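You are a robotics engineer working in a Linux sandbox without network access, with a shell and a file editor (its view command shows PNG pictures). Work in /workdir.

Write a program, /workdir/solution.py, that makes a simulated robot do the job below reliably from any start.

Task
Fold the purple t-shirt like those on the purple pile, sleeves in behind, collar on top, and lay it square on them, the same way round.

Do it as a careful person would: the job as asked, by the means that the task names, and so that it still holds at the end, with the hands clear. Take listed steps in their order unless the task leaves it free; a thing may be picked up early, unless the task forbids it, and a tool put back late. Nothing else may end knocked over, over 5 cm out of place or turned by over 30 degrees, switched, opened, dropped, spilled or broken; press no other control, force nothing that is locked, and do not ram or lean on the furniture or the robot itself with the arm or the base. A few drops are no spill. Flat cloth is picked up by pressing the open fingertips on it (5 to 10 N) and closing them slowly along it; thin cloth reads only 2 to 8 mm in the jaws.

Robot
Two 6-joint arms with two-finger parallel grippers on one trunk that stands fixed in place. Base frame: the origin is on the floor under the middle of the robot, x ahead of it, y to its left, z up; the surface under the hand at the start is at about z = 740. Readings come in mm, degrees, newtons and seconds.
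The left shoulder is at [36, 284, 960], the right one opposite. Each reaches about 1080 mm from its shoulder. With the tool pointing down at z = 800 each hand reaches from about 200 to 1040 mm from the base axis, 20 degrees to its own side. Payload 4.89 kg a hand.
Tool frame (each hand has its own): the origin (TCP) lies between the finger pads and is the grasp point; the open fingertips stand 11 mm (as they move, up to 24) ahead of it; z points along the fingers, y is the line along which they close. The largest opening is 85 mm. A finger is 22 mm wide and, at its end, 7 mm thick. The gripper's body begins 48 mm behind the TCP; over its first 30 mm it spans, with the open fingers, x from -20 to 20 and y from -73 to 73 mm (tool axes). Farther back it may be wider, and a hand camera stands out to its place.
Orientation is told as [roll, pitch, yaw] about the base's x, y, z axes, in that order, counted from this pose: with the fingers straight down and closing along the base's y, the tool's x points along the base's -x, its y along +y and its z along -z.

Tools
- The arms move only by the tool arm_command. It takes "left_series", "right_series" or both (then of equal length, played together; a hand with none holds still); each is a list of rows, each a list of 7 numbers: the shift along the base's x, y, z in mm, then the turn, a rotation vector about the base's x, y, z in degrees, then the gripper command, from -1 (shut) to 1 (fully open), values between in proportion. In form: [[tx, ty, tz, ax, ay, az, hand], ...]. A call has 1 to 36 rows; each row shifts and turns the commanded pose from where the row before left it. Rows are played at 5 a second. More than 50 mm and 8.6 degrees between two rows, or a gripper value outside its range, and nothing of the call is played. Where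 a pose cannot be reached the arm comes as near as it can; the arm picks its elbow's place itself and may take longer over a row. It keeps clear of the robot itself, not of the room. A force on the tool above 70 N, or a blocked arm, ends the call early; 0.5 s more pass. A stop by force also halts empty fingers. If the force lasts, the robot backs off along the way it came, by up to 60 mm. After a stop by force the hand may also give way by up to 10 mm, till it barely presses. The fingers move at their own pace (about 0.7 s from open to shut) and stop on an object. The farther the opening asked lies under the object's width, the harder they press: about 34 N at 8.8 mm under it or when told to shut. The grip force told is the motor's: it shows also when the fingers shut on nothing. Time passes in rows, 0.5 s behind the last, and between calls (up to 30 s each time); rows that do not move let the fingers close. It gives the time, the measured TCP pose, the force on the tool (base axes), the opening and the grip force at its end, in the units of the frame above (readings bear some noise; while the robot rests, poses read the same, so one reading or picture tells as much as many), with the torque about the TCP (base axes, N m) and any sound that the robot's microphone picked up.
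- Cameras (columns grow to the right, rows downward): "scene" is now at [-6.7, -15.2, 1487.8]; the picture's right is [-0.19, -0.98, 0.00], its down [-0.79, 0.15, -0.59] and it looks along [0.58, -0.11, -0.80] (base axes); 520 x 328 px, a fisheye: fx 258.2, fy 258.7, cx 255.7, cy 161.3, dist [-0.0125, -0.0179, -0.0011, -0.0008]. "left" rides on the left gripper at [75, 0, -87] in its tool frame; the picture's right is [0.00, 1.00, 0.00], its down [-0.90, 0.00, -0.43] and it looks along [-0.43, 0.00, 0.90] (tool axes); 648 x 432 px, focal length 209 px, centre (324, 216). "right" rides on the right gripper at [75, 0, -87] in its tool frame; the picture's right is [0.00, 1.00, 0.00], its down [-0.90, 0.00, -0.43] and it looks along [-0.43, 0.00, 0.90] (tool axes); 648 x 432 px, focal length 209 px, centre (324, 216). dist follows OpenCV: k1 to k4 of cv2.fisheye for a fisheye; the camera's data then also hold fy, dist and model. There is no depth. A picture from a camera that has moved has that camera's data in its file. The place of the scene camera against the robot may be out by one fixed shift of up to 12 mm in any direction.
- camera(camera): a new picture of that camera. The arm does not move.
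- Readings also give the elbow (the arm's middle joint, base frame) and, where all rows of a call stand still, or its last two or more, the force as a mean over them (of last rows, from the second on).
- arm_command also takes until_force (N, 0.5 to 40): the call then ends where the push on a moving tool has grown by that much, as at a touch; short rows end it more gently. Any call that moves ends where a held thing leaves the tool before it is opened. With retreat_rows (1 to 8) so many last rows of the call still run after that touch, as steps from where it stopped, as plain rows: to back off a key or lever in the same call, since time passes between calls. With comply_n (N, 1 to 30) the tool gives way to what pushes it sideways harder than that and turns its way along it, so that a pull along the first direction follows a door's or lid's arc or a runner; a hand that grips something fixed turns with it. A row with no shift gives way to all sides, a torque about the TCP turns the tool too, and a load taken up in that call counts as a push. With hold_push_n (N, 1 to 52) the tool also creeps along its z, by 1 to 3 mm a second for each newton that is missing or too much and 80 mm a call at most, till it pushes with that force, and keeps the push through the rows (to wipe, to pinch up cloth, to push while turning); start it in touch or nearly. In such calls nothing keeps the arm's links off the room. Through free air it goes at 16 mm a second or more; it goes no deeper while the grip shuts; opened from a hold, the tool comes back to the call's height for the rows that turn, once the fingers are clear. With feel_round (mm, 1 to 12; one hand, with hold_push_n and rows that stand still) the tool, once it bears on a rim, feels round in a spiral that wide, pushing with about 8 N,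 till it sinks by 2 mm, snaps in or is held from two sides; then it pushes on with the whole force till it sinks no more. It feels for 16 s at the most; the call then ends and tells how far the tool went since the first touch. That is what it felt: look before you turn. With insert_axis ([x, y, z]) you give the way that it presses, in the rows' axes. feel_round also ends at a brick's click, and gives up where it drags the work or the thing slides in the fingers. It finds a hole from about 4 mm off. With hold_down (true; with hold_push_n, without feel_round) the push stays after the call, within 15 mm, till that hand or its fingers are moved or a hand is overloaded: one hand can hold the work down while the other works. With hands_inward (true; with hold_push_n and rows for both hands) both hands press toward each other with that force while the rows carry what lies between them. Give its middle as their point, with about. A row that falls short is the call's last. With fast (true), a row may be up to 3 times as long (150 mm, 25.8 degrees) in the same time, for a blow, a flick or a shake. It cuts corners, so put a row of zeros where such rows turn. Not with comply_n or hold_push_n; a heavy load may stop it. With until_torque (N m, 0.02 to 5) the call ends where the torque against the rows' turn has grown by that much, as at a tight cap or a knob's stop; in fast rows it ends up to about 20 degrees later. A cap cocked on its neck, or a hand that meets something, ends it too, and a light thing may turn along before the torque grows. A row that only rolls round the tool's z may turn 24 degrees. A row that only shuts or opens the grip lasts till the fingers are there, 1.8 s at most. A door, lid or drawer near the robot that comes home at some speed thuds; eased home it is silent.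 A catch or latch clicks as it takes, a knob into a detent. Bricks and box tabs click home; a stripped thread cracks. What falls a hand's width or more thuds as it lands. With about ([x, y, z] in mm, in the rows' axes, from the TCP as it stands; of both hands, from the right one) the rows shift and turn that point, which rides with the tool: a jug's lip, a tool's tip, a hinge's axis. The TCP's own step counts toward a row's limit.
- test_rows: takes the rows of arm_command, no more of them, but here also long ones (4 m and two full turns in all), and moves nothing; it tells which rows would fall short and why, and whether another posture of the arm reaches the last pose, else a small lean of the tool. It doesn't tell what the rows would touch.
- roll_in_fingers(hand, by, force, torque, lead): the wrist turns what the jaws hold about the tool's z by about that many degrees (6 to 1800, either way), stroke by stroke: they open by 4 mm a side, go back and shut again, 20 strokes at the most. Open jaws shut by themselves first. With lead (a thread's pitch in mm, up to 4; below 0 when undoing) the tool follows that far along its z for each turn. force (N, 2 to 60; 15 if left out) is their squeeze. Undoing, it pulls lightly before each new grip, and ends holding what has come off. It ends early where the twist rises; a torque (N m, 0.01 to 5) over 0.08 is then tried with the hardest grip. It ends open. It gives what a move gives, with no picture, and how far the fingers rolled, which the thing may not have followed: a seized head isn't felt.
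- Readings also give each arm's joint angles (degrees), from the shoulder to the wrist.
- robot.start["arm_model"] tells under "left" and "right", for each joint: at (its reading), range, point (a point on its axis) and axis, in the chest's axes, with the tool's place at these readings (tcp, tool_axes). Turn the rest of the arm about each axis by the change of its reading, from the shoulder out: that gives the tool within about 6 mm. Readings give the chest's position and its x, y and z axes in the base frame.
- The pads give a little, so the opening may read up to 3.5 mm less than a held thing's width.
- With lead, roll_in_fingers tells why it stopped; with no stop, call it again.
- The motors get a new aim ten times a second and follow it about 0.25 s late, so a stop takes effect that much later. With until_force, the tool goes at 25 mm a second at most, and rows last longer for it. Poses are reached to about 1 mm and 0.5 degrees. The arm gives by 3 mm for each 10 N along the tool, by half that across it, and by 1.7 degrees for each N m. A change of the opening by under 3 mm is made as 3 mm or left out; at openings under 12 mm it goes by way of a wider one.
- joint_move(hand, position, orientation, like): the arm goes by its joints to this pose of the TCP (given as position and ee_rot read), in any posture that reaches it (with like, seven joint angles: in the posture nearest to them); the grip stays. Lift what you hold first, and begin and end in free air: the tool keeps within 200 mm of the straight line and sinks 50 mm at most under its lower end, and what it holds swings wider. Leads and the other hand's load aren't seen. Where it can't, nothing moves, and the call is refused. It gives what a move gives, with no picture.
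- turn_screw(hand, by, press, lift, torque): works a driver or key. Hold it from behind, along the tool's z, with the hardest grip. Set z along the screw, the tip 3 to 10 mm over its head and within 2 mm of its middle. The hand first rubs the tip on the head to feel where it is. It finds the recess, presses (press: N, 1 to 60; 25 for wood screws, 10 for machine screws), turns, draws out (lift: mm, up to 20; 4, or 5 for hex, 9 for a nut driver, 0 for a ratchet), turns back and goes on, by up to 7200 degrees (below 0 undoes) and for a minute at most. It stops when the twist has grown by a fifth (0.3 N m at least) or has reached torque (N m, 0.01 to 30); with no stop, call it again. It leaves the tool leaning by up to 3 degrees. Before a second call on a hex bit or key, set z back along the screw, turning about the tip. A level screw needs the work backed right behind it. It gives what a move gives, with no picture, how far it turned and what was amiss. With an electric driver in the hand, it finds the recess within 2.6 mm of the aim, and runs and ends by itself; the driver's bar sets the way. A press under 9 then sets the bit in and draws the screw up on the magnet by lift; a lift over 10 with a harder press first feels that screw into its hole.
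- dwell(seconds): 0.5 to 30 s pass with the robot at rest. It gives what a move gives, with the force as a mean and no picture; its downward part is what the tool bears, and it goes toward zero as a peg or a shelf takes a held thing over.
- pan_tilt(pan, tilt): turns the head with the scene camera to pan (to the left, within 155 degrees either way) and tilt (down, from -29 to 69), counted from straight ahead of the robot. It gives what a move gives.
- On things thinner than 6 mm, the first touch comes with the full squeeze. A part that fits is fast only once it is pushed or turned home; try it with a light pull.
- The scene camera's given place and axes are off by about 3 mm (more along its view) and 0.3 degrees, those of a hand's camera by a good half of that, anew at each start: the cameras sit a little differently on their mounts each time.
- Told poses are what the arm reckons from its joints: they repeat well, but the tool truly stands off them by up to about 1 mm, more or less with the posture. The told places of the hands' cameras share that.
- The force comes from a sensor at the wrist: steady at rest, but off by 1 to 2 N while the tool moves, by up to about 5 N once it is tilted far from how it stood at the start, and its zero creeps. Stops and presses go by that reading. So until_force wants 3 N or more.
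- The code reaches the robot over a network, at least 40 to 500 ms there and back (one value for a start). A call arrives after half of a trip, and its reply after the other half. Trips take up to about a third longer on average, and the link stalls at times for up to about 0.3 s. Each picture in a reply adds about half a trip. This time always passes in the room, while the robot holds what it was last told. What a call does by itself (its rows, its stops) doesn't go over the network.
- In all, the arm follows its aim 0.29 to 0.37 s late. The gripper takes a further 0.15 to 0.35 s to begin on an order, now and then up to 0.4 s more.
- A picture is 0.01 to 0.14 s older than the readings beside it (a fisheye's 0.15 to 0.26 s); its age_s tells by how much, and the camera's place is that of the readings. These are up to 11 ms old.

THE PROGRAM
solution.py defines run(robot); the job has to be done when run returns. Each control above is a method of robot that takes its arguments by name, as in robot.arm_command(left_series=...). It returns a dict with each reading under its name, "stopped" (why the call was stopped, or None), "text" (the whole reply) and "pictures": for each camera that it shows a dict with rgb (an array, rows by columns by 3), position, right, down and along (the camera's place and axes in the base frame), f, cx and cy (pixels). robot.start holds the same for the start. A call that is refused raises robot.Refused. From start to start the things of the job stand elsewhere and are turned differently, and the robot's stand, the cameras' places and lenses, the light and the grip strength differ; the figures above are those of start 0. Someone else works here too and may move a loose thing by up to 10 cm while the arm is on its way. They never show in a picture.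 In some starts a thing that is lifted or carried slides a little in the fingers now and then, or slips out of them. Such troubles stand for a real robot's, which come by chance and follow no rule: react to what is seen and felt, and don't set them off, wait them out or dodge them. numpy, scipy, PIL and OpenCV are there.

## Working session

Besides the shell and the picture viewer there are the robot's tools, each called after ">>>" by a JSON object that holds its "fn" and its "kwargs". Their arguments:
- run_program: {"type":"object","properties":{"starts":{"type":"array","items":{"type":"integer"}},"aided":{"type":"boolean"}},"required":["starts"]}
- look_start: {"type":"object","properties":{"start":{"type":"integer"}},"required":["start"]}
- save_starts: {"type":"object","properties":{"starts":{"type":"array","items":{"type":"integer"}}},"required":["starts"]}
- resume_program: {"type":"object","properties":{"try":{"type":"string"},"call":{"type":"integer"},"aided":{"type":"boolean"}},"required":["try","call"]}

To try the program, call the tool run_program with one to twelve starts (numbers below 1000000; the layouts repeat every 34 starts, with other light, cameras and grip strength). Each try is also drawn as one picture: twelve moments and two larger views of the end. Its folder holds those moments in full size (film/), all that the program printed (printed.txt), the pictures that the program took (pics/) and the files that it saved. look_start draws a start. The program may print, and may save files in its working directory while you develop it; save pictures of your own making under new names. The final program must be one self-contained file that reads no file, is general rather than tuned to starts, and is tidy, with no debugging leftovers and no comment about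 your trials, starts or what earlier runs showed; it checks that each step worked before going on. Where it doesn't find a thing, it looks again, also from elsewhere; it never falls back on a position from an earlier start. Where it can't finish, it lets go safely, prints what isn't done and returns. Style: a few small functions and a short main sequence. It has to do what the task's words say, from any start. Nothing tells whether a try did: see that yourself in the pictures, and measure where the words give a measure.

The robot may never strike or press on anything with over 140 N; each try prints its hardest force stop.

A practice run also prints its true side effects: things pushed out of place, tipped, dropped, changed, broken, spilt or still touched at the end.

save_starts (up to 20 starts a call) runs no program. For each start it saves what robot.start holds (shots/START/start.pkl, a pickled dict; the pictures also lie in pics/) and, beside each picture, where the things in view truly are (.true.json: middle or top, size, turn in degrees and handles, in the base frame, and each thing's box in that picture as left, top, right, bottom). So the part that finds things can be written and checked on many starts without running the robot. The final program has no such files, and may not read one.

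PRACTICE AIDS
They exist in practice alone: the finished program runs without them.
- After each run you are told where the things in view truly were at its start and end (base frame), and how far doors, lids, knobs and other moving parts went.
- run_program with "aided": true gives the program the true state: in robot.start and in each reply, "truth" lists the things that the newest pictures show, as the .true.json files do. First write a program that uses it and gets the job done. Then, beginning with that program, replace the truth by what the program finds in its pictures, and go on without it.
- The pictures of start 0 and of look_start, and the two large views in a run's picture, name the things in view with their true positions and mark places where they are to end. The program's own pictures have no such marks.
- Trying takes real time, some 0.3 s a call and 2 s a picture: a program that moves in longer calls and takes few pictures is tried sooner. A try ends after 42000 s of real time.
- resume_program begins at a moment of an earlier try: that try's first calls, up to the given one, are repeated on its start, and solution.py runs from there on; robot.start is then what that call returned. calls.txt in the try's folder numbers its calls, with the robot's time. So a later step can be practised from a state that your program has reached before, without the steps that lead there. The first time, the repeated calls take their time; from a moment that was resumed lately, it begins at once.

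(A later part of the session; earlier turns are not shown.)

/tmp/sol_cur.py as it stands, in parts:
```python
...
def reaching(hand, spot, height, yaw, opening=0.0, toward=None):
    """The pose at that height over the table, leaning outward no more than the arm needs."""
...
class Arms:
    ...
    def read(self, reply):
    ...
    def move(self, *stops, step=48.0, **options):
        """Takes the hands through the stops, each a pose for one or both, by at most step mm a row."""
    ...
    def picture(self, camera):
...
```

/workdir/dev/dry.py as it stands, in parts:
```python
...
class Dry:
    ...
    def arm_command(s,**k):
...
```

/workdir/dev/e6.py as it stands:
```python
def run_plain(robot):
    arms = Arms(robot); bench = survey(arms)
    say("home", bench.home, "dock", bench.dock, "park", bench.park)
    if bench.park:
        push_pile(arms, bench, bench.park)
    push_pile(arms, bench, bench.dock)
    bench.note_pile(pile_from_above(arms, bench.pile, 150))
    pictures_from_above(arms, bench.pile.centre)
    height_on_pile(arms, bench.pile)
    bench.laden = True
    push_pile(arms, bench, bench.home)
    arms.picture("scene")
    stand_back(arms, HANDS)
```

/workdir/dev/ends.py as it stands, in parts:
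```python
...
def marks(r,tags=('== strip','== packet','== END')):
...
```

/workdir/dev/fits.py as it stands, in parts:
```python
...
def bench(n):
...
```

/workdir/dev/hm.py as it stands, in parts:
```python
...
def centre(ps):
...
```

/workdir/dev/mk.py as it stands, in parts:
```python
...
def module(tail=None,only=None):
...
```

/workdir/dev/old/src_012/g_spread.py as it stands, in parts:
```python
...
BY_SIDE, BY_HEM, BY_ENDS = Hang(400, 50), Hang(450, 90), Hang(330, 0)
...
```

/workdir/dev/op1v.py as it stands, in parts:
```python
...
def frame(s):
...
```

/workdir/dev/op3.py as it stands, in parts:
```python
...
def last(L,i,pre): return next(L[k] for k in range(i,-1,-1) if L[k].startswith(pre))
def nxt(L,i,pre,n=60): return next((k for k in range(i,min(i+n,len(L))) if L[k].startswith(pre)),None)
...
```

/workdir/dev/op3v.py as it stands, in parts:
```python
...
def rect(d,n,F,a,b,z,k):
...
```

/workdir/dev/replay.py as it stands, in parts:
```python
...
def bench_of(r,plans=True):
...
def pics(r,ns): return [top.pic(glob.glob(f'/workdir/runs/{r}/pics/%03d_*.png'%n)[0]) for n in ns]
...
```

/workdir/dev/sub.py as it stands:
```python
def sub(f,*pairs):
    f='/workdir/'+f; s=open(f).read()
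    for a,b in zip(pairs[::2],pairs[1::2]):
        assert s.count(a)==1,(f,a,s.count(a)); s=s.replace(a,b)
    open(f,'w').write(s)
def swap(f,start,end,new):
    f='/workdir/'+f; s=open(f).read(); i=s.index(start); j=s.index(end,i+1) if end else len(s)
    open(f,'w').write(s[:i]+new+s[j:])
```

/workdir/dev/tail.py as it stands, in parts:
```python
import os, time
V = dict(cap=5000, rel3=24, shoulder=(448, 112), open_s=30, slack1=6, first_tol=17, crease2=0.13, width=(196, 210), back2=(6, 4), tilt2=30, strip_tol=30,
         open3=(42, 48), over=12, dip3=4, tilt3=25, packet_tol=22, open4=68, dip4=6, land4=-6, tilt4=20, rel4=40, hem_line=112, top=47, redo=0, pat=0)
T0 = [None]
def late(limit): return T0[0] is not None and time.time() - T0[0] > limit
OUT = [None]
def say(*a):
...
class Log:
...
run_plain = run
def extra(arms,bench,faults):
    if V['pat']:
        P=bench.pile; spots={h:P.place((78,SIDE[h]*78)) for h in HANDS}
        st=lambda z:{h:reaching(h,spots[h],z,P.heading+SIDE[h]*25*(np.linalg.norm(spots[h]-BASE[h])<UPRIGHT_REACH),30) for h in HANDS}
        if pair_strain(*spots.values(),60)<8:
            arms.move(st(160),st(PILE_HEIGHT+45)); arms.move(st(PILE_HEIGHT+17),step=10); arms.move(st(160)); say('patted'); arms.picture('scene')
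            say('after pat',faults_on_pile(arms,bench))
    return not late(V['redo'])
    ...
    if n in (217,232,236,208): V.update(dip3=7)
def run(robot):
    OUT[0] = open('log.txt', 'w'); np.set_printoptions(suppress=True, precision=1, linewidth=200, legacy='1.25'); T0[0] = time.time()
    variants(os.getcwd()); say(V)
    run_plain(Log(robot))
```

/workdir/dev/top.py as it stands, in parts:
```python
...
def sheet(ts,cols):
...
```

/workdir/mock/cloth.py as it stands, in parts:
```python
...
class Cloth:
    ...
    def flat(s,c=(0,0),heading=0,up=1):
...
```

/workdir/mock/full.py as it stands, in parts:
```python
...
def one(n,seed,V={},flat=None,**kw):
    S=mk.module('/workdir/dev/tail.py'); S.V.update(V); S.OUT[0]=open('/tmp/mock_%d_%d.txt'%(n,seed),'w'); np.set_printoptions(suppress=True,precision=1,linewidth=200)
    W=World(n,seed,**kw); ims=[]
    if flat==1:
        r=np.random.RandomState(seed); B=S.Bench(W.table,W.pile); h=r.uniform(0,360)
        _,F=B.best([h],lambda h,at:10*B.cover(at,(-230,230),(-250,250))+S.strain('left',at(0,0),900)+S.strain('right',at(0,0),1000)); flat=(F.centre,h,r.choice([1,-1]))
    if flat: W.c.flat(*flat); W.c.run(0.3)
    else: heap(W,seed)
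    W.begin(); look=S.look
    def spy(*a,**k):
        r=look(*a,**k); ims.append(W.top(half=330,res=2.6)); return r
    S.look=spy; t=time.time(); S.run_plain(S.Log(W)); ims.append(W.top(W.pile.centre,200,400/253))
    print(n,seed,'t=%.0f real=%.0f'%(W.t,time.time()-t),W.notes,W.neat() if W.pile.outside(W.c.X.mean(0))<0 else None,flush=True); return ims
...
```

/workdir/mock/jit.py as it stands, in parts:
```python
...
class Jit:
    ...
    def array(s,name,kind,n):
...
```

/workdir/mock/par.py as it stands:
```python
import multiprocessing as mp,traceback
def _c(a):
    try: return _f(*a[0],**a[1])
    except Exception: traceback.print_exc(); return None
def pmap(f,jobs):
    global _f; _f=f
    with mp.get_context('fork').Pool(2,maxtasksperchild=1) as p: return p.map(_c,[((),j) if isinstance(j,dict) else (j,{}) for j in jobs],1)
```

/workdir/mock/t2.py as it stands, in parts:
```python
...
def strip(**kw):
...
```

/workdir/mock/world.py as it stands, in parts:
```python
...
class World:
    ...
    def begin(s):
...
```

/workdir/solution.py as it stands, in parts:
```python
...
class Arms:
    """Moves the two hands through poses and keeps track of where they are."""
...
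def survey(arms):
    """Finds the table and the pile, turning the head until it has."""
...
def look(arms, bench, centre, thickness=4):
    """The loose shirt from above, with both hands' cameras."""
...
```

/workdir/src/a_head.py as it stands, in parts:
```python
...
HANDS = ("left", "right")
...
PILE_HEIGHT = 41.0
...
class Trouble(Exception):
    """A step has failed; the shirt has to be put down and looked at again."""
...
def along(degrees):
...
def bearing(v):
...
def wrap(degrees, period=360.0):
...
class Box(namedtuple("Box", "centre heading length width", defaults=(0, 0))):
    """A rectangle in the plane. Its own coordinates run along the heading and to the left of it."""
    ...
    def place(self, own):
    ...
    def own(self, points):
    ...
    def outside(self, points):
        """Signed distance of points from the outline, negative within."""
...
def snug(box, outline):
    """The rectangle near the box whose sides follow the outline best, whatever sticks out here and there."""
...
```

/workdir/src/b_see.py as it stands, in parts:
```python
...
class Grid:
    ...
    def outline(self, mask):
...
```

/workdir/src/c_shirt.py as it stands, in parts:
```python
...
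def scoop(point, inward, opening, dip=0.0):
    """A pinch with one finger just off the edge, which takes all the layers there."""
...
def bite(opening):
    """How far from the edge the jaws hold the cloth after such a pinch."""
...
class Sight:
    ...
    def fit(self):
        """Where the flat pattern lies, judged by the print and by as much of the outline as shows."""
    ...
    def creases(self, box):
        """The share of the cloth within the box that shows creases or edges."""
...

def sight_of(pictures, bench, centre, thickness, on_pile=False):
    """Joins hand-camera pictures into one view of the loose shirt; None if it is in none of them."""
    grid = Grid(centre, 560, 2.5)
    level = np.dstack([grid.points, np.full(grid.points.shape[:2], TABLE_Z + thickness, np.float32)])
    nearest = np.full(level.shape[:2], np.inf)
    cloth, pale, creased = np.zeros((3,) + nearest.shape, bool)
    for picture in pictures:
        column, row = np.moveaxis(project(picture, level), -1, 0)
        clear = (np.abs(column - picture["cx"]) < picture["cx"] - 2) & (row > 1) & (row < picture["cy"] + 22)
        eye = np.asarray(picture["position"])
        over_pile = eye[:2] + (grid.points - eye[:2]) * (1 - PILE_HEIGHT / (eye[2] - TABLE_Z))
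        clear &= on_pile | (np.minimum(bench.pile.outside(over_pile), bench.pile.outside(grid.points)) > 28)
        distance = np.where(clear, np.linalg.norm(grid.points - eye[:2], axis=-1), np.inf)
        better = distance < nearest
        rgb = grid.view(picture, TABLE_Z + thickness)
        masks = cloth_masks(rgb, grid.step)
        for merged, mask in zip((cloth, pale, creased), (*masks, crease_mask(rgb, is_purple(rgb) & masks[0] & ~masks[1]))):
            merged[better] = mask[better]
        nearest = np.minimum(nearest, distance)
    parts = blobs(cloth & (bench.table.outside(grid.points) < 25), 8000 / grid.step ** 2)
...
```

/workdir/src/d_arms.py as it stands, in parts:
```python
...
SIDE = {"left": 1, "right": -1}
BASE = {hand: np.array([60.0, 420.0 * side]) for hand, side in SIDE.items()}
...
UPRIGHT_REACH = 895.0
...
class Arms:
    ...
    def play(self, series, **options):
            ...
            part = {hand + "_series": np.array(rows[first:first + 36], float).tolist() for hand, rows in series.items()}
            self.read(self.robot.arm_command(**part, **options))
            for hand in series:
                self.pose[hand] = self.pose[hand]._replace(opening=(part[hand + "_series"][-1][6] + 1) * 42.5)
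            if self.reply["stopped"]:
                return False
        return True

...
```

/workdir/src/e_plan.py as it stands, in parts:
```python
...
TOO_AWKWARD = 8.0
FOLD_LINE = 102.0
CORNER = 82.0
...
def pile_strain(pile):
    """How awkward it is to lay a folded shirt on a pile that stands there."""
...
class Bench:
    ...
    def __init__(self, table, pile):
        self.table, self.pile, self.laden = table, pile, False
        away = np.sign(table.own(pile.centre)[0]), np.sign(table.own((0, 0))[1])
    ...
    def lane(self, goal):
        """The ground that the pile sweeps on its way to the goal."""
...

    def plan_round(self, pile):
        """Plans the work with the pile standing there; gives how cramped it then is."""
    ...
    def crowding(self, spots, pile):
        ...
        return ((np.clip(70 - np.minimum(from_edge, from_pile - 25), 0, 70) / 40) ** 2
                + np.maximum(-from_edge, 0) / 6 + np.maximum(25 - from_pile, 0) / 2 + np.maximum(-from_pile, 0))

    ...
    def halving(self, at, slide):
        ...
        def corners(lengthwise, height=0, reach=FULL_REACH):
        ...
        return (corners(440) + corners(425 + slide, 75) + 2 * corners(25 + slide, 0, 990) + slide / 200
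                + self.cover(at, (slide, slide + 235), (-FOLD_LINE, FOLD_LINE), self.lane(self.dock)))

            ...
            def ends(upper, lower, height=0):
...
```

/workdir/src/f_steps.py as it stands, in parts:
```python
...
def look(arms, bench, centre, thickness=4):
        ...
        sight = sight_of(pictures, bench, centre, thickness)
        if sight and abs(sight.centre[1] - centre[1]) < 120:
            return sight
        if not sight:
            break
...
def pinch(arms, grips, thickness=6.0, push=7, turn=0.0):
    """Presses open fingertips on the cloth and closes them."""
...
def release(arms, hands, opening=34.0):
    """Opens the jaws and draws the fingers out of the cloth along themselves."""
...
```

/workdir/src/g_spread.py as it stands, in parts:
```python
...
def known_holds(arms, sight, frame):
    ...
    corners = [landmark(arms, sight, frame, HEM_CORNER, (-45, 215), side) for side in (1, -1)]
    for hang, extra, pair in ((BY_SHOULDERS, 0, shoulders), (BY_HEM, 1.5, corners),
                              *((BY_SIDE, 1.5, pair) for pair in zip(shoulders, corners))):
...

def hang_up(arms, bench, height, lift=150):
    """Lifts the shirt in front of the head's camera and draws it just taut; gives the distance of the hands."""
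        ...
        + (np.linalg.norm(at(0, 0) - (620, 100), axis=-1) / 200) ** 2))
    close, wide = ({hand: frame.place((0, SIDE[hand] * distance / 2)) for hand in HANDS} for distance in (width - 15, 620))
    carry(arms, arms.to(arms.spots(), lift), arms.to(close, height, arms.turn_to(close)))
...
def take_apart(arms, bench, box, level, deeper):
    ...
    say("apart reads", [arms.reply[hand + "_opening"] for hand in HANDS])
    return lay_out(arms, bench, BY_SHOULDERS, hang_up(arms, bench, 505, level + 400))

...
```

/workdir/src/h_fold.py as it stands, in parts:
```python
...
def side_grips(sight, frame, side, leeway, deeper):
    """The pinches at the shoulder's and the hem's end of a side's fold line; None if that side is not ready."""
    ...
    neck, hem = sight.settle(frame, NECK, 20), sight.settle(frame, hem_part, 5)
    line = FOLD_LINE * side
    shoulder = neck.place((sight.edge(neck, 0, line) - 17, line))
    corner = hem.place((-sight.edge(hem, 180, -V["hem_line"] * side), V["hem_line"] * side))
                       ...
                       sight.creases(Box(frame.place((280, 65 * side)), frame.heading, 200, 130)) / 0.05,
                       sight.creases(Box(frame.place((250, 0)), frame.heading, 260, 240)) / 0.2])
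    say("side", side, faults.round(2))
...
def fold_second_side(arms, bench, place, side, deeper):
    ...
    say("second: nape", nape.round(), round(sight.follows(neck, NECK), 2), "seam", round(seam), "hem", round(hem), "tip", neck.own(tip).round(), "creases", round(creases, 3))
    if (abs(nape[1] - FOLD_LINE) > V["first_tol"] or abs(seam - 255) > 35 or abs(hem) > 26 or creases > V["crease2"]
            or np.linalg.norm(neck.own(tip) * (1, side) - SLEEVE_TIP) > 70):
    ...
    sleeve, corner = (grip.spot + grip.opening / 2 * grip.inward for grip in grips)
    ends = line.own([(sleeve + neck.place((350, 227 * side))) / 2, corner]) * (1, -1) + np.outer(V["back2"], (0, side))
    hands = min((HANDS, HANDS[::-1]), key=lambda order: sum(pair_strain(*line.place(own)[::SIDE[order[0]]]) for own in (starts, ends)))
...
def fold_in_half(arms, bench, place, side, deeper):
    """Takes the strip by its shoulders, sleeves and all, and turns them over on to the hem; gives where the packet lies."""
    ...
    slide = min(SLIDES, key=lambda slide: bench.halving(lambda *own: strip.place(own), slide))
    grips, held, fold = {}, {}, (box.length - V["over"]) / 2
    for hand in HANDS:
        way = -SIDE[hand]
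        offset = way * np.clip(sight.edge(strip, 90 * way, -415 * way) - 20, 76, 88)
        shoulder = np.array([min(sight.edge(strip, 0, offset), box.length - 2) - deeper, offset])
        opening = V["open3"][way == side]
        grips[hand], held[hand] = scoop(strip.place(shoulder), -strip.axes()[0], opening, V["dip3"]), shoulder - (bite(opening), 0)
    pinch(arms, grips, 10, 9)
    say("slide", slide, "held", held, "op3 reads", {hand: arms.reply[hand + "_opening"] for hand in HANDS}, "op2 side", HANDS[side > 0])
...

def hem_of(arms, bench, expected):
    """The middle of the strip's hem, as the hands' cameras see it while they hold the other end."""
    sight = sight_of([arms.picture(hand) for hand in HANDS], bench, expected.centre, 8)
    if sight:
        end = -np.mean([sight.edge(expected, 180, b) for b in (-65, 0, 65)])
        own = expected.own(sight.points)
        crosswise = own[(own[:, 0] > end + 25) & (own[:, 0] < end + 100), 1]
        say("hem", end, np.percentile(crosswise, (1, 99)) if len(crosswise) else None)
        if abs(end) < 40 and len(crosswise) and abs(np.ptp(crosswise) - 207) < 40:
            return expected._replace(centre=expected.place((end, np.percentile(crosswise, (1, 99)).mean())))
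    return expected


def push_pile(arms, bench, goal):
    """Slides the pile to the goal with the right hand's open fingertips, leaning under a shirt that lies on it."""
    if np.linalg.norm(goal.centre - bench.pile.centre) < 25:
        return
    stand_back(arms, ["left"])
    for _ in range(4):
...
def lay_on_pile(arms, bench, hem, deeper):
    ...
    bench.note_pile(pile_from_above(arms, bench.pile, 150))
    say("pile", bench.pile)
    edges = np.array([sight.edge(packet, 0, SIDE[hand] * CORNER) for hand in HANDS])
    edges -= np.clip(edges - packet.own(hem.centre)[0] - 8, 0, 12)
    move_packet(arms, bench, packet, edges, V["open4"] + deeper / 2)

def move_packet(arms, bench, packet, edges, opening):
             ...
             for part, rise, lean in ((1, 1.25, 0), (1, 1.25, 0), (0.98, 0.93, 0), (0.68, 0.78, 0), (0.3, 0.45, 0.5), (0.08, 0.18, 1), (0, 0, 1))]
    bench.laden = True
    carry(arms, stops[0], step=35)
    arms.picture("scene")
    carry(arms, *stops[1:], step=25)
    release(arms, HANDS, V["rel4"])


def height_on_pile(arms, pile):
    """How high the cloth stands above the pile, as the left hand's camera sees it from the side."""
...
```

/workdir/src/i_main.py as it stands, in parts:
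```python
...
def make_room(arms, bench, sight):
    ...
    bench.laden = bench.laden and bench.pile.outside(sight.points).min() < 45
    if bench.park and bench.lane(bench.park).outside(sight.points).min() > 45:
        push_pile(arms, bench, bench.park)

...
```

View /tmp/m.png

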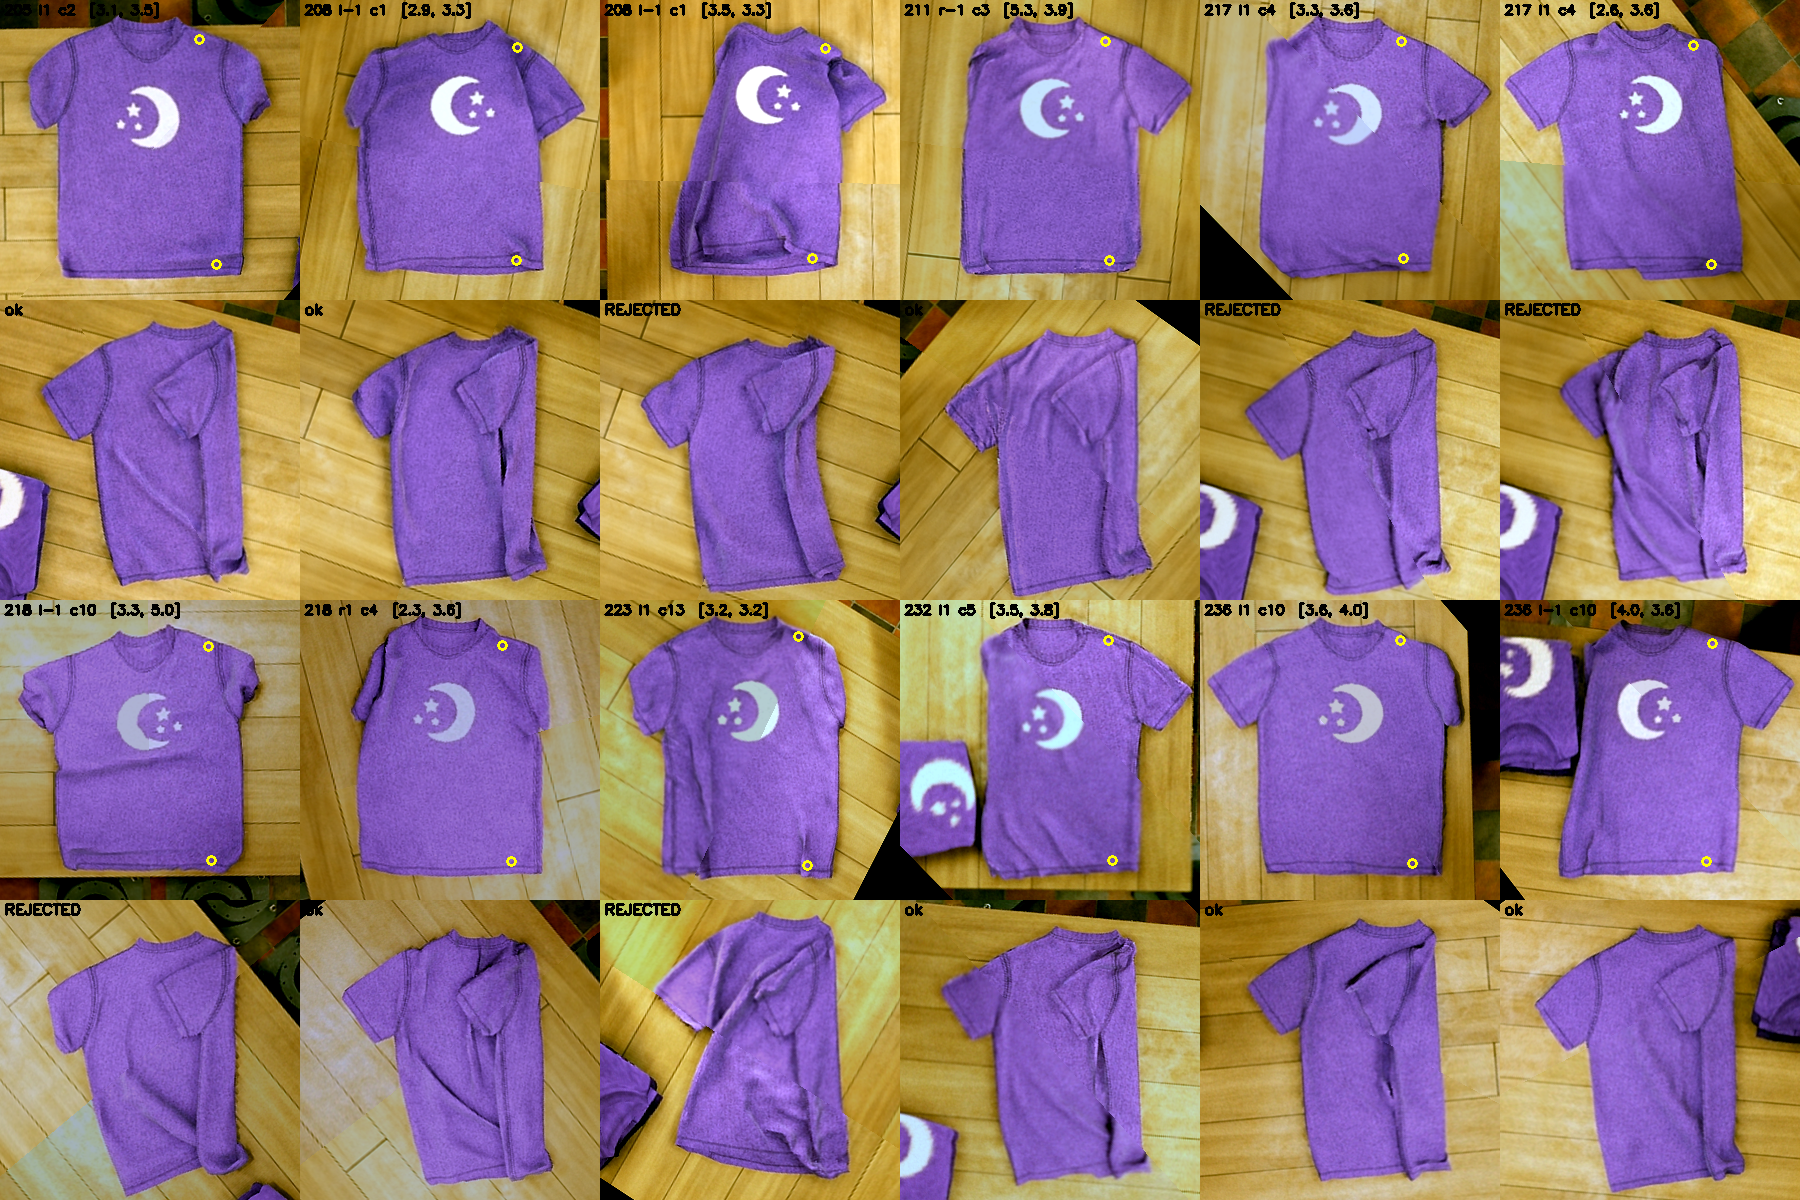

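```bash
cd /workdir; python3 - <<'E'
import sys; sys.path.insert(0,'dev')
from sub import sub,swap
# --- sight: optional full picture
sub('src/c_shirt.py','def sight_of(pictures, bench, centre, thickness, on_pile=False):','def sight_of(pictures, bench, centre, thickness, on_pile=False, below_middle=22):',
 '(row < picture["cy"] + 22)','(row < picture["cy"] + below_middle)')
# --- planner
sub('src/e_plan.py','+ np.maximum(-from_edge, 0) / 6 +','+ np.maximum(-from_edge, 0) / 6 + np.maximum(-from_edge - 60, 0) / 2\n                +',
 '(slide, slide + 235), (-FOLD_LINE, FOLD_LINE), self.lane(self.dock)))','(slide, slide + 255), (-FOLD_LINE, FOLD_LINE), self.lane(self.dock)))',
 'self.table, self.pile, self.laden = table, pile, False','self.table, self.pile, self.laden, self.loose = table, pile, False, np.empty((0, 2))',
 '''    def plan_round(self, pile):''','''    def can_slide(self, goal):
        """Whether the pile has to move to get to the goal, and keeps clear of the loose shirt on its way."""
        return np.linalg.norm(goal.centre - self.pile.centre) > 25 and (self.lane(goal).outside(self.loose) > 30).all()

    def plan_round(self, pile):''')
sub('src/f_steps.py','''        if sight and abs(sight.centre[1] - centre[1]) < 120:
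            return sight''','''        if sight and abs(sight.centre[1] - centre[1]) < 120:
            bench.loose = sight.outline
            return sight''')
sub('src/i_main.py','''    if bench.park and bench.lane(bench.park).outside(sight.points).min() > 45:
        push_pile''','''    if bench.park:
        push_pile''')
# --- spreading
sub('src/g_spread.py','((BY_SHOULDERS, 0, shoulders), (BY_HEM, 1.5, corners),','((BY_SHOULDERS, 1, shoulders), (BY_HEM, 0, corners),',
 'def hang_up(arms, bench, height, lift=150):','def hang_up(arms, bench, height, lift=150, widest=620):',
 'for distance in (width - 15, 620))','for distance in (width - 15, widest))',
 'hang_up(arms, bench, 505, level + 400))','hang_up(arms, bench, 505, level + 400, 2 * CORNER + 15))')
# --- folding
sub('src/h_fold.py','''                       sight.creases(Box(frame.place((250, 0)), frame.heading, 260, 240)) / 0.2])''',
'''                       sight.creases(Box(frame.place((250, 0)), frame.heading, 260, 240)) / 0.2,
                       sight.creases(Box(hem.place((65, 40 * side)), hem.heading, 70, 200)) / 0.25])''',
 'line = FOLD_LINE * side\n    shoulder','line = V["neck_line"] * side\n    shoulder',
 'abs(nape[1] - FOLD_LINE) > V["first_tol"] or abs(seam - 255) > 35 or abs(hem) > 26','abs(nape[1] - 104) > V["first_tol"] or abs(seam - 245) > 45 or abs(hem) > 36',
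 'ends = line.own([(sleeve + neck.place((350, 227 * side))) / 2, corner])','ends = line.own([(sleeve + neck.place((V["sleeve_a"], 227 * side))) / 2, corner])',
 '''    if np.linalg.norm(goal.centre - bench.pile.centre) < 25:
        return
''','''    if not bench.can_slide(goal):
        return
''',
 '''    bench.laden = True
''','''    bench.laden, bench.loose = True, np.empty((0, 2))
''',
 '''    say("pile", bench.pile)
''','''    say("pile", bench.pile)
    if pile_strain(bench.pile) > 2 * TOO_AWKWARD:
        raise Trouble("the pile is out of reach")
''')
swap('src/h_fold.py','    grips, held, fold = {}, {}','    pinch(arms, grips, 10, 9)','''    grips, held, fold = {}, {}, (box.length - V["over"]) / 2
    for hand in HANDS:
        way = -SIDE[hand]
        offset = way * np.clip(sight.edge(strip, 90 * way, -415 * way) - V["in3"], 76, 94)
        shoulder = strip.place((sight.edge(strip, 0, offset) - deeper, offset))
        inward, opening = -along(strip.heading + V["skew3"] * way), V["open3"][way == side]
        grips[hand], held[hand] = scoop(shoulder, inward, opening, V["dip3"]), strip.own(shoulder + bite(opening) * inward)
''')
swap('src/h_fold.py','def hem_of','def push_pile','''def hem_of(arms, bench, expected):
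    """Where the strip lies, from its hem on, as the hands' cameras see it while they hold the other end."""
    sight = sight_of([arms.picture(hand) for hand in HANDS], bench, expected.centre, 8, below_middle=200)
    edge = sight.outline[expected.own(sight.outline)[:, 0] < 130] if sight else []
    if len(edge) < 50:
        return expected
    box = snug(Box(expected.place((200, 0)), expected.heading, 400, 207), edge)
    shift = (expected.own(box.place((-box.length / 2, 0)))[0], expected.own(box.place((40 - box.length / 2, 0)))[1])
    say("hem", np.round(shift), round(box.width), round(box.heading - expected.heading))
    hem = expected.place(np.clip(shift, -40, 40))
    return Box(hem, expected.heading + wrap(bearing(expected.place((430, 0)) - hem) - expected.heading))


''')
sub('src/h_fold.py','''def height_on_pile(arms, pile):''','''def pat_down(arms, pile):
    """Flattens the two corners by which the shirt was held."""
    def stop(height):
        spots = {hand: pile.place((78, SIDE[hand] * 78)) for hand in HANDS}
        return {hand: reaching(hand, spot, PILE_HEIGHT + height, pile.heading + SIDE[hand] * 25 * (np.linalg.norm(spot - BASE[hand]) < UPRIGHT_REACH), 30)
                for hand, spot in spots.items()}
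    arms.move(stop(110), stop(45))
    arms.move(stop(17), step=10)
    arms.move(stop(120))


def height_on_pile(arms, pile):''',
'''    release(arms, HANDS, V["rel4"])
''','''    release(arms, HANDS, V["rel4"])
    pat_down(arms, pile)
''')
swap('dev/tail.py','V = dict(','T0 = [None]','''V = dict(cap=5000, rel3=24, shoulder=(448, 112), open_s=30, slack1=6, first_tol=18, crease2=0.13, width=(198, 212), back2=(10, 4), tilt2=30, strip_tol=30, neck_line=104, sleeve_a=366,
         open3=(42, 46), in3=13, skew3=30, over=12, dip3=4, tilt3=25, packet_tol=22, open4=64, dip4=6, land4=-5, tilt4=20, rel4=40, hem_line=114, top=47, redo=0)
''')
swap('dev/tail.py','def extra(','def run(robot)','''def extra(arms,bench,faults):
    return not late(V['redo'])
def variants(sid):
    n=int(sid.split('start')[-1]) if 'start' in sid else 0
    V.update(redo=3800)
    if n%4==0: V.update(skew3=0, in3=18, open3=(42,48))
''')
E
python3 dev/mk.py dev/tail.py
cat > /tmp/h2.py <<'E'
import sys,glob,os,re,types; sys.path[:0]=['/workdir/dev','/workdir/mock','/workdir']
import top,ends,numpy as np,cv2,solution as S
from replay import bench_of,pics
from op1v import frame
S.say=lambda *a:print('   ',*a)
for d in sorted(glob.glob('/workdir/runs/021_*')):
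    r=os.path.basename(d); L=open(d+'/log.txt').read().split('\n'); b=bench_of(r,False); b.pile=S.Box(np.array([0,0.]),0,1,1)
    st=[l for l in L if l.startswith('== strip')]; sl=[l for l in L if l.startswith('== slide')]
    for (t,a,c),s,q in zip(ends.marks(r,('== hem',)),st,sl):
        m=re.search(r"\[(.*?)\]\), heading=([-\d.]+), length=([\d.]+)",s); B=S.Box(np.array(eval('['+m[1]+']')),float(m[2])); F=S.Box(B.place((-float(m[3])/2+int(q.split()[2]),0)),B.heading)
        P=dict(zip(S.HANDS,pics(r,(a,c)))); print(r,end=''); H=S.hem_of(types.SimpleNamespace(picture=P.get),b,F); print('      ',F.own(H.centre).round(),round(H.heading-F.heading,1))
E
python3 /tmp/h2.py
cat > /tmp/h3.py <<'E'
import sys,glob,os,re,types; sys.path[:0]=['/workdir/dev','/workdir/mock','/workdir']
import top,ends,numpy as np,cv2,solution as S
from replay import bench_of,pics
from op3 import box,last,nxt
np.set_printoptions(suppress=True,precision=2,linewidth=200)
for d in sorted(glob.glob('/workdir/runs/021_*')+glob.glob('/workdir/runs/018_*')):
    r=os.path.basename(d); L=open(d+'/log.txt').read().split('\n'); T=('== LOOK','== crease'); M=ends.marks(r,T); I=[i for i,l in enumerate(L) if l.startswith(T)]; b=bench_of(r,False)
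    for q,(i,m) in enumerate(zip(I,M)):
        if m[0]!='crease' or M[q-1][0]!='LOOK': continue
        c,h=eval(last(L,I[q-1],'     P')[7:])[-1]; b.pile=S.Box(np.array(c[:2]),h,215,200)
        side=int(re.search(r"\) (-?1) \[",last(L,i,'== plan'))[1]); ps=pics(r,M[q-1][1:]); s=S.sight_of(ps,b,np.mean([p['position'][:2] for p in ps],0),4)
        S.say=lambda *a:print(r[9:],*a,L[nxt(L,i+1,'== grips',4) or nxt(L,i+1,'== TROUBLE',4)][3:10]); S.side_grips(s,s.fit(),side,1.15,0)
E
python3 /tmp/h3.py
```

```text
021_start205    hem [-1. 29.] 212 -2
       [-1. 29.] -3.8
021_start208    hem [ 6. 10.] 211 -6
       [ 6. 10.] -1.3
021_start211    hem [-2. -4.] 206 -4
       [-2. -4.] 0.5
021_start218    hem [1. 9.] 227 2
       [1. 9.] -1.1
021_start232    hem [-9.  5.] 206 1
       [-9.  5.] -0.7
021_start236    hem [20. 12.] 210 -1
       [20. 12.] -1.6
021_start236    hem [4. 8.] 221 -6
       [4. 8.] -1.1
173 side -1 [0.   0.13 1.01 0.17 0.14 0.46 1.17] grips (
173 side 1 [0.   0.   0.24 0.13 0.11 0.11 0.03] grips (
176 side -1 [0.2  0.   0.46 0.82 0.05 0.01 0.  ] grips (
181 side 1 [0.   0.   0.37 0.62 0.09 0.03 0.04] TROUBLE
181 side 1 [0.   0.   0.18 0.1  0.07 0.01 0.  ] grips (
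187 side 1 [0.   0.13 0.79 1.11 0.04 0.04 0.28] grips (
187 side -1 [0.41 0.   0.99 0.5  1.13 0.17 0.  ] grips (
191 side -1 [0.   0.26 0.62 1.12 0.12 0.01 0.05] grips (
191 side 1 [0.11 0.   0.33 0.01 0.1  0.15 0.05] grips (
202 side -1 [0.   0.26 1.19 0.36 0.47 0.87 1.31] grips (
205 side 1 [0.   0.   0.53 0.28 0.04 0.   0.21] grips (
208 side -1 [0.1  0.   0.9  0.24 0.12 0.02 0.21] grips (
208 side -1 [0.   0.   1.09 0.28 0.   0.27 1.02] TROUBLE
211 side -1 [0.   0.19 0.21 0.1  0.43 0.09 0.  ] grips (
217 side 1 [0.   0.   0.25 0.26 0.12 0.   0.02] TROUBLE
217 side 1 [0.   1.56 2.57 1.05 0.21 0.07 0.  ] TROUBLE
218 side -1 [0.   0.38 0.71 0.68 0.84 0.22 0.  ] TROUBLE
218 side 1 [0.   0.   0.48 0.11 0.25 0.06 0.  ] grips (
223 side 1 [0.   0.   0.26 0.36 0.54 0.38 0.29] TROUBLE
232 side 1 [0.11 2.   8.11 0.25 0.19 0.06  nan] grips (
236 side 1 [0.  0.  0.5 0.5 0.  0.  0. ] grips (
236 side -1 [0.   0.   0.66 0.94 0.   0.02 0.01] grips (/workdir/solution.py:352: RuntimeWarning: Mean of empty slice.
  return self.creased[box.outside(self.points) < 0].mean()
numpy/_core/_methods.py:144: RuntimeWarning: invalid value encountered in scalar divide
  ret = ret.dtype.type(ret / rcount)
```

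```bash
cd /workdir; python3 - <<'E'
import sys; sys.path.insert(0,'dev')
from sub import sub,swap
sub('src/h_fold.py','''260, 240)) / 0.2,
                       sight.creases(Box(hem.place((65, 40 * side)), hem.heading, 70, 200)) / 0.25])''','260, 240)) / 0.2])')
sub('src/c_shirt.py','return self.creased[box.outside(self.points) < 0].mean()','return np.append(self.creased[box.outside(self.points) < 0], True).mean()')
sub('src/d_arms.py','''            self.read(self.robot.arm_command(**part, **options))
''','''            try:
                self.read(self.robot.arm_command(**part, **options))
            except self.robot.Refused:
                return False
''')
E
python3 dev/mk.py dev/tail.py; python3 -m pyflakes solution.py 2>/dev/null | head; cat /tmp/r1.py; sed -n '/^def fold_in_half/,/^def push_pile/p' solution.py
```

```text
import sys;sys.path.insert(0,'/workdir/mock')
from full import *
show(pmap(one,[dict(n=n,seed=s,flat=1,V=dict(cap=200,pat=1,redo=-1,**v)) for n,s,v in((13,1,dict()),(19,2,dict(dip3=7, open4=60)))]),9)
def fold_in_half(arms, bench, place, side, deeper):
    """Takes the strip by its shoulders, sleeves and all, and turns them over on to the hem; gives where the packet lies."""
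    sight = look(arms, bench, place.place((230, 0)), 8)
    box = sight.box(place.heading, 455, 205)
    widths = [sight.edge(box, 90, -a) + sight.edge(box, -90, a) for a in (-200, -100, 0, 100, 170)]
    say("strip", box, "out", box.outside(sight.outline).max().round(), "off", place.own(box.centre), "widths", np.round(widths))
    if abs(box.length - 460) > 30 or np.abs(np.subtract(widths, 207)).max() > V["strip_tol"]:
        raise Trouble("the sides are not folded straight")
    strip = Box(box.place((-box.length / 2, 0)), box.heading)
    slide = min(SLIDES, key=lambda slide: bench.halving(lambda *own: strip.place(own), slide))
    grips, held, fold = {}, {}, (box.length - V["over"]) / 2
    for hand in HANDS:
        way = -SIDE[hand]
        offset = way * np.clip(sight.edge(strip, 90 * way, -415 * way) - V["in3"], 76, 94)
        shoulder = strip.place((sight.edge(strip, 0, offset) - deeper, offset))
        inward, opening = -along(strip.heading + V["skew3"] * way), V["open3"][way == side]
        grips[hand], held[hand] = scoop(shoulder, inward, opening, V["dip3"]), strip.own(shoulder + bite(opening) * inward)
    pinch(arms, grips, 10, 9)
    say("slide", slide, "held", held, "op3 reads", {hand: arms.reply[hand + "_opening"] for hand in HANDS}, "op2 side", HANDS[side > 0])

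    def stop(frame, part, height, lean=0):
        return arms.to({hand: frame.place((fold + part * (a - fold), b)) for hand, (a, b) in held.items()},
                       height, 0, lean * frame.axes()[0])
    slid = Box(strip.place((slide, 0)), strip.heading)
    carry(arms, stop(strip, 0.95, 65), stop(slid, 0.94, 70), stop(slid, 0.6, 110), stop(slid, 0, 115), step=40)
    hem = hem_of(arms, bench, slid)
    carry(arms, stop(hem, -0.6, 90, 15), stop(hem, -0.92, 50, V["tilt3"]), stop(hem, -1, 20, V["tilt3"]), step=40)
    release(arms, HANDS, V["rel3"])
    return Box(hem.centre, hem.heading + 180)


def hem_of(arms, bench, expected):
    """Where the strip lies, from its hem on, as the hands' cameras see it while they hold the other end."""
    sight = sight_of([arms.picture(hand) for hand in HANDS], bench, expected.centre, 8, below_middle=200)
    edge = sight.outline[expected.own(sight.outline)[:, 0] < 130] if sight else []
    if len(edge) < 50:
        return expected
    box = snug(Box(expected.place((200, 0)), expected.heading, 400, 207), edge)
    shift = (expected.own(box.place((-box.length / 2, 0)))[0], expected.own(box.place((40 - box.length / 2, 0)))[1])
    say("hem", np.round(shift), round(box.width), round(box.heading - expected.heading))
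    hem = expected.place(np.clip(shift, -40, 40))
    return Box(hem, expected.heading + wrap(bearing(expected.place((430, 0)) - hem) - expected.heading))


def push_pile(arms, bench, goal):
```

```bash
cd /workdir; cat > /tmp/g1.py <<'E'
import sys,glob,os,re,types; sys.path[:0]=['/workdir/dev','/workdir/mock','/workdir']
import top,ends,numpy as np,cv2,solution as S
from replay import bench_of,pics
from op3 import box,last,nxt
from op3v import rect
class Stop(Exception): pass
ts=[]; S.say=lambda *a:None
for d in sorted(glob.glob('/workdir/runs/021_*')+glob.glob('/workdir/runs/018_*[13]')):
    r=os.path.basename(d); L=open(d+'/log.txt').read().split('\n'); b=bench_of(r,False); b.pile=S.Box(np.array([0,0.]),0,1,1); b.halving=lambda *a:0
    for (t,a,c),i in zip(ends.marks(r,('== strip',)),[i for i,l in enumerate(L) if l.startswith('== strip')]):
        B=box(L[i]); F=S.Box(B.place((-B.length/2,0)),B.heading); side=int(re.search(r"\) (-?1) \[",last(L,i,'== plan'))[1])
        S.look=lambda *x:S.sight_of(pics(r,(a,c)),b,B.centre,8); G={}
        def pinch(arms,grips,*x): G.update(grips); raise Stop
        S.pinch=pinch
        try: S.fold_in_half(None,b,F,side,0)
        except (Stop,S.Trouble): pass
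        k=0.7; v=rect(d,(a,c),F,(500,340),(135,-135),748,k)
        for h,g in G.items():
            for s in (1,-1):
                q=F.own(S.Box(g.spot+s*(g.opening/2+3.5)*g.inward,S.bearing(g.inward),7,22).corners()); cv2.polylines(v,[np.int32(np.c_[135-q[:,1],500-q[:,0]]/k)],True,(0,255,255) if h=='left' else (255,0,0),1)
        cv2.putText(v,r[9:],(4,220),0,0.5,(0,0,0),2); ts.append(v)
top.sheet(ts,4)
E
rm -f /tmp/m.png; python3 /tmp/g1.py
```

```text
(no output)
```

View /tmp/m.png

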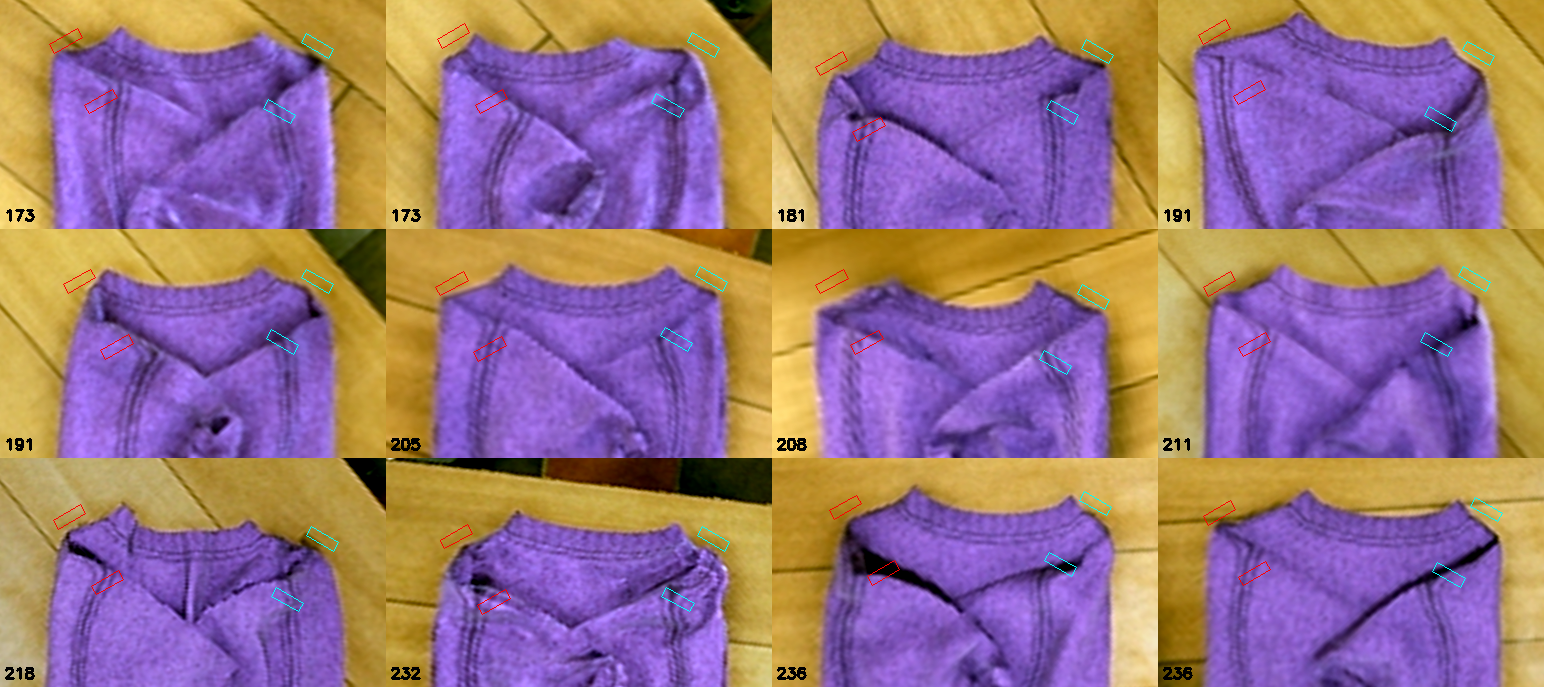

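```bash
cd /workdir; python3 - <<'E'
import sys; sys.path.insert(0,'dev')
from sub import sub,swap
sub('src/h_fold.py','sight.edge(strip, 0, offset) - deeper, offset','sight.edge(strip, 0, offset) - V["deep3"] - deeper, offset','76, 94)','78, 98)')
sub('dev/tail.py','open3=(42, 46), in3=13, skew3=30','open3=(44, 48), in3=10, deep3=6, skew3=30','V.update(skew3=0, in3=18, open3=(42,48))','V.update(skew3=12, in3=14, deep3=4, open3=(42,48))')
E
python3 dev/mk.py dev/tail.py; rm -f /tmp/m.png; python3 /tmp/g1.py; (timeout 400 python3 /tmp/r1.py 2>&1 | tail -30 | cut -c1-200); pkill -f r1.py
```

```text
Not done: the shirt could not be folded
19 2 t=712 real=350 [] None
```

View /tmp/m.png

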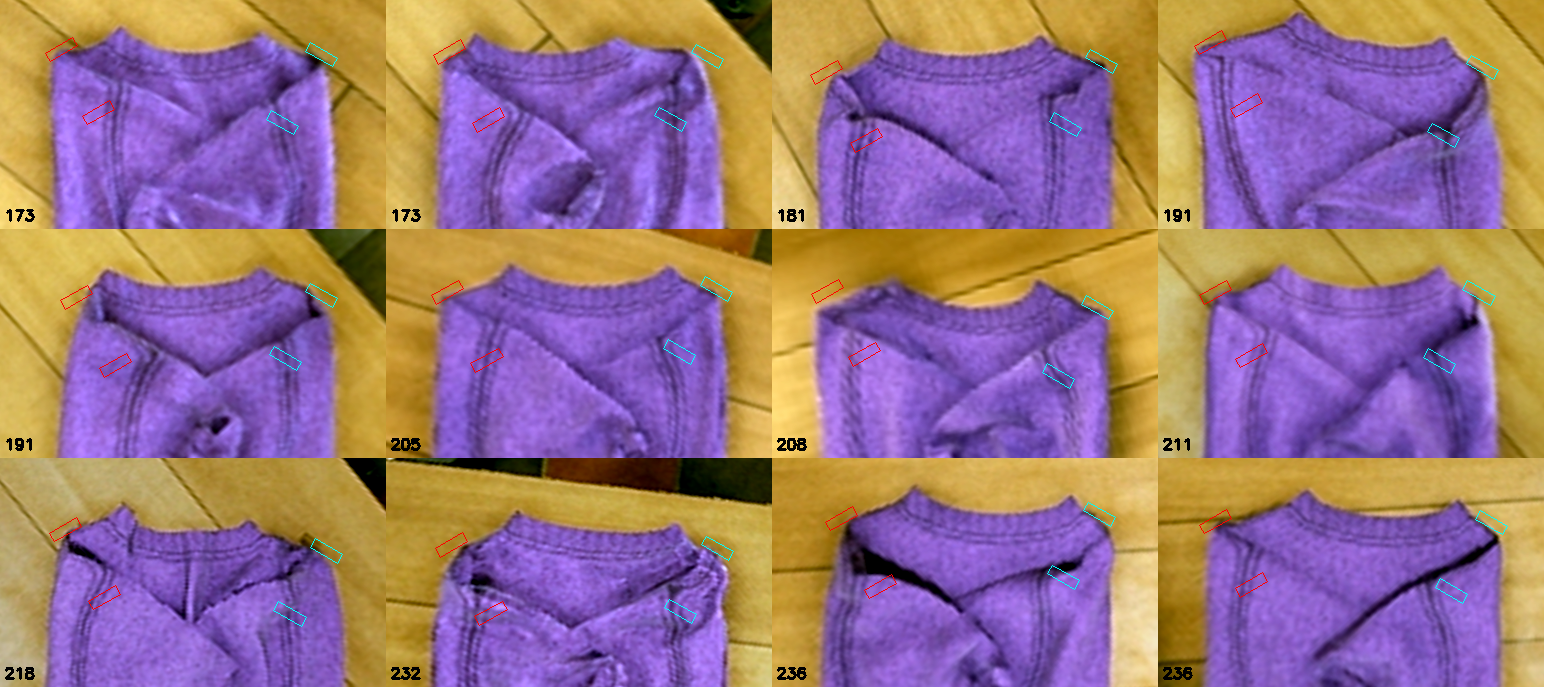

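```bash
cd /workdir; pgrep -af python; cat mock/full.py | head -60
```

```text
from world import *
from par import pmap
import time,os,io,re
def heap(W,seed):
    f='/tmp/heap_%d.npy'%seed; c=W.c
    if not os.path.exists(f):
        r=np.random.RandomState(seed); c.flat((5000,5000),r.uniform(0,360),r.choice([-1,1])); c.run(.2); A=c.A; k=r.randint(len(c.tri)); p=c.X[c.tri[k]].mean(0)
        A['AI'][:3]=c.tri[k]; A['AW'][0]=(1/3,1/3,1/3,.3); c.j.set(na=1); ph=r.rand()*6
        path=[p+(0,0,z) for z in np.arange(0,600,7)]; path+=[path[-1]]*30; path+=[p+(45*np.sin(z/55+ph)*min(1,(600-z)/99),45*np.cos(z/55+ph)*min(1,(600-z)/99),z) for z in np.arange(600,40,-4)]
        for a,b in zip(path,path[1:]): A['A0'][0,:3]=a; A['A1'][0,:3]=b; c.run(.02)
        c.j.set(na=0); c.run(1); np.save(f,c.X.copy()); print('heap',seed,c.cross())
    X=np.load(f); X[:,:2]-=(X[:,:2].min(0)+X[:,:2].max(0))/2; X[:,:2]+=W.tee['centre'][:2]
    while W.pile.outside(X).min()<25: X[:,:2]+=W.pile.axes()[1]*10
    c.put(X); c.run(0.3)
def one(n,seed,V={},flat=None,**kw):
    S=mk.module('/workdir/dev/tail.py'); S.V.update(V); S.OUT[0]=open('/tmp/mock_%d_%d.txt'%(n,seed),'w'); np.set_printoptions(suppress=True,precision=1,linewidth=200)
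    W=World(n,seed,**kw); ims=[]
    if flat==1:
        r=np.random.RandomState(seed); B=S.Bench(W.table,W.pile); h=r.uniform(0,360)
        _,F=B.best([h],lambda h,at:10*B.cover(at,(-230,230),(-250,250))+S.strain('left',at(0,0),900)+S.strain('right',at(0,0),1000)); flat=(F.centre,h,r.choice([1,-1]))
    if flat: W.c.flat(*flat); W.c.run(0.3)
    else: heap(W,seed)
    W.begin(); look=S.look
    def spy(*a,**k):
        r=look(*a,**k); ims.append(W.top(half=330,res=2.6)); return r
    S.look=spy; t=time.time(); S.run_plain(S.Log(W)); ims.append(W.top(W.pile.centre,200,400/253))
    print(n,seed,'t=%.0f real=%.0f'%(W.t,time.time()-t),W.notes,W.neat() if W.pile.outside(W.c.X.mean(0))<0 else None,flush=True); return ims
def show(R,n=8):
    R=[r or [] for r in R]; cv2.imwrite('/tmp/m.png',mont(sum([(r[:n-1]+r[n-1:][-1:]+[np.zeros((9,9,3),np.uint8)]*n)[:n] for r in R],[]),n))
if __name__=='__main__':
    show(pmap(one,[tuple(map(int,a.split(':'))) for a in sys.argv[1:]]))
```

```bash
cd /workdir; grep -c . /tmp/mock_13_1.txt /tmp/mock_19_2.txt; grep -h "^== \(hem\|END\|op4\|packet\|slide\)" /tmp/mock_13_1.txt /tmp/mock_19_2.txt | cut -c1-150; cat > /tmp/r2.py <<'E'
import sys;sys.path.insert(0,'/workdir/mock')
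from full import *
S=mk.module('/workdir/dev/tail.py'); S.OUT[0]=sys.stdout
W=World(3,1); W.c.flat((700,300),180,-1); W.begin(); arms=S.Arms(S.Log(W)); b=S.survey(arms)
print(b.can_slide(b.dock), b.can_slide(b.home)); s=S.look(arms,b,np.array([600,300.])); print(b.can_slide(b.dock))
S.pat_down(arms,b.dock)
E
timeout 300 python3 /tmp/r2.py 2>&1 | tail -12 | cut -c1-200; cp solution.py dev/sol_022.py
```

```text
/tmp/mock_13_1.txt:911
/tmp/mock_19_2.txt:832
#3 arm_co  t=3.9 real=0 l(440 450 1182|-0 0 -0|F 0 0 0|o 85.0) r(466 -616 1097|-0 -0 -0|F 0 0 0|o 85.0) 
#4 arm_co  t=6.8 real=1 l(440 450 1182|-0 0 -0|F 0 0 0|o 85.0) r(714 -632 1012|-0 -0 90|F 0 0 0|o 85.0) 
#5 camera right t=7.0 real=1 l(440 450 1182|-0 0 -0|F 0 0 0|o 85.0) r(714 -632 1012|-0 -0 90|F 0 0 0|o 85.0) 
True False
#6 arm_co  t=11.1 real=8 l(600 430 1192|-0 0 -90|F 0 0 0|o 85.0) r(598 168 1192|-6 -5 90|F 0 0 0|o 85.0) 
#7 camera left t=11.3 real=8 l(600 430 1192|-0 0 -90|F 0 0 0|o 85.0) r(598 168 1192|-6 -5 90|F 0 0 0|o 85.0) 
#8 camera right t=11.5 real=8 l(600 430 1192|-0 0 -90|F 0 0 0|o 85.0) r(598 168 1192|-6 -5 90|F 0 0 0|o 85.0) 
#9 camera scene t=11.7 real=8 l(600 430 1192|-0 0 -90|F 0 0 0|o 85.0) r(598 168 1192|-6 -5 90|F 0 0 0|o 85.0) 
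True
#10 arm_co  t=18.0 real=9 l(782 -312 844|-13 32 118|F 0 0 0|o 30.0) r(797 -475 848|-0 -0 145|F 0 0 0|o 30.0) 
#11 arm_co  t=19.1 real=9 l(782 -312 816|-13 32 118|F 0 0 0|o 30.0) r(797 -475 820|-0 -0 145|F 0 0 0|o 30.0) 
#12 arm_co  t=20.2 real=9 l(782 -311 919|-14 34 118|F 0 0 0|o 30.0) r(797 -475 923|-0 -0 145|F 0 0 0|o 30.0) 
```

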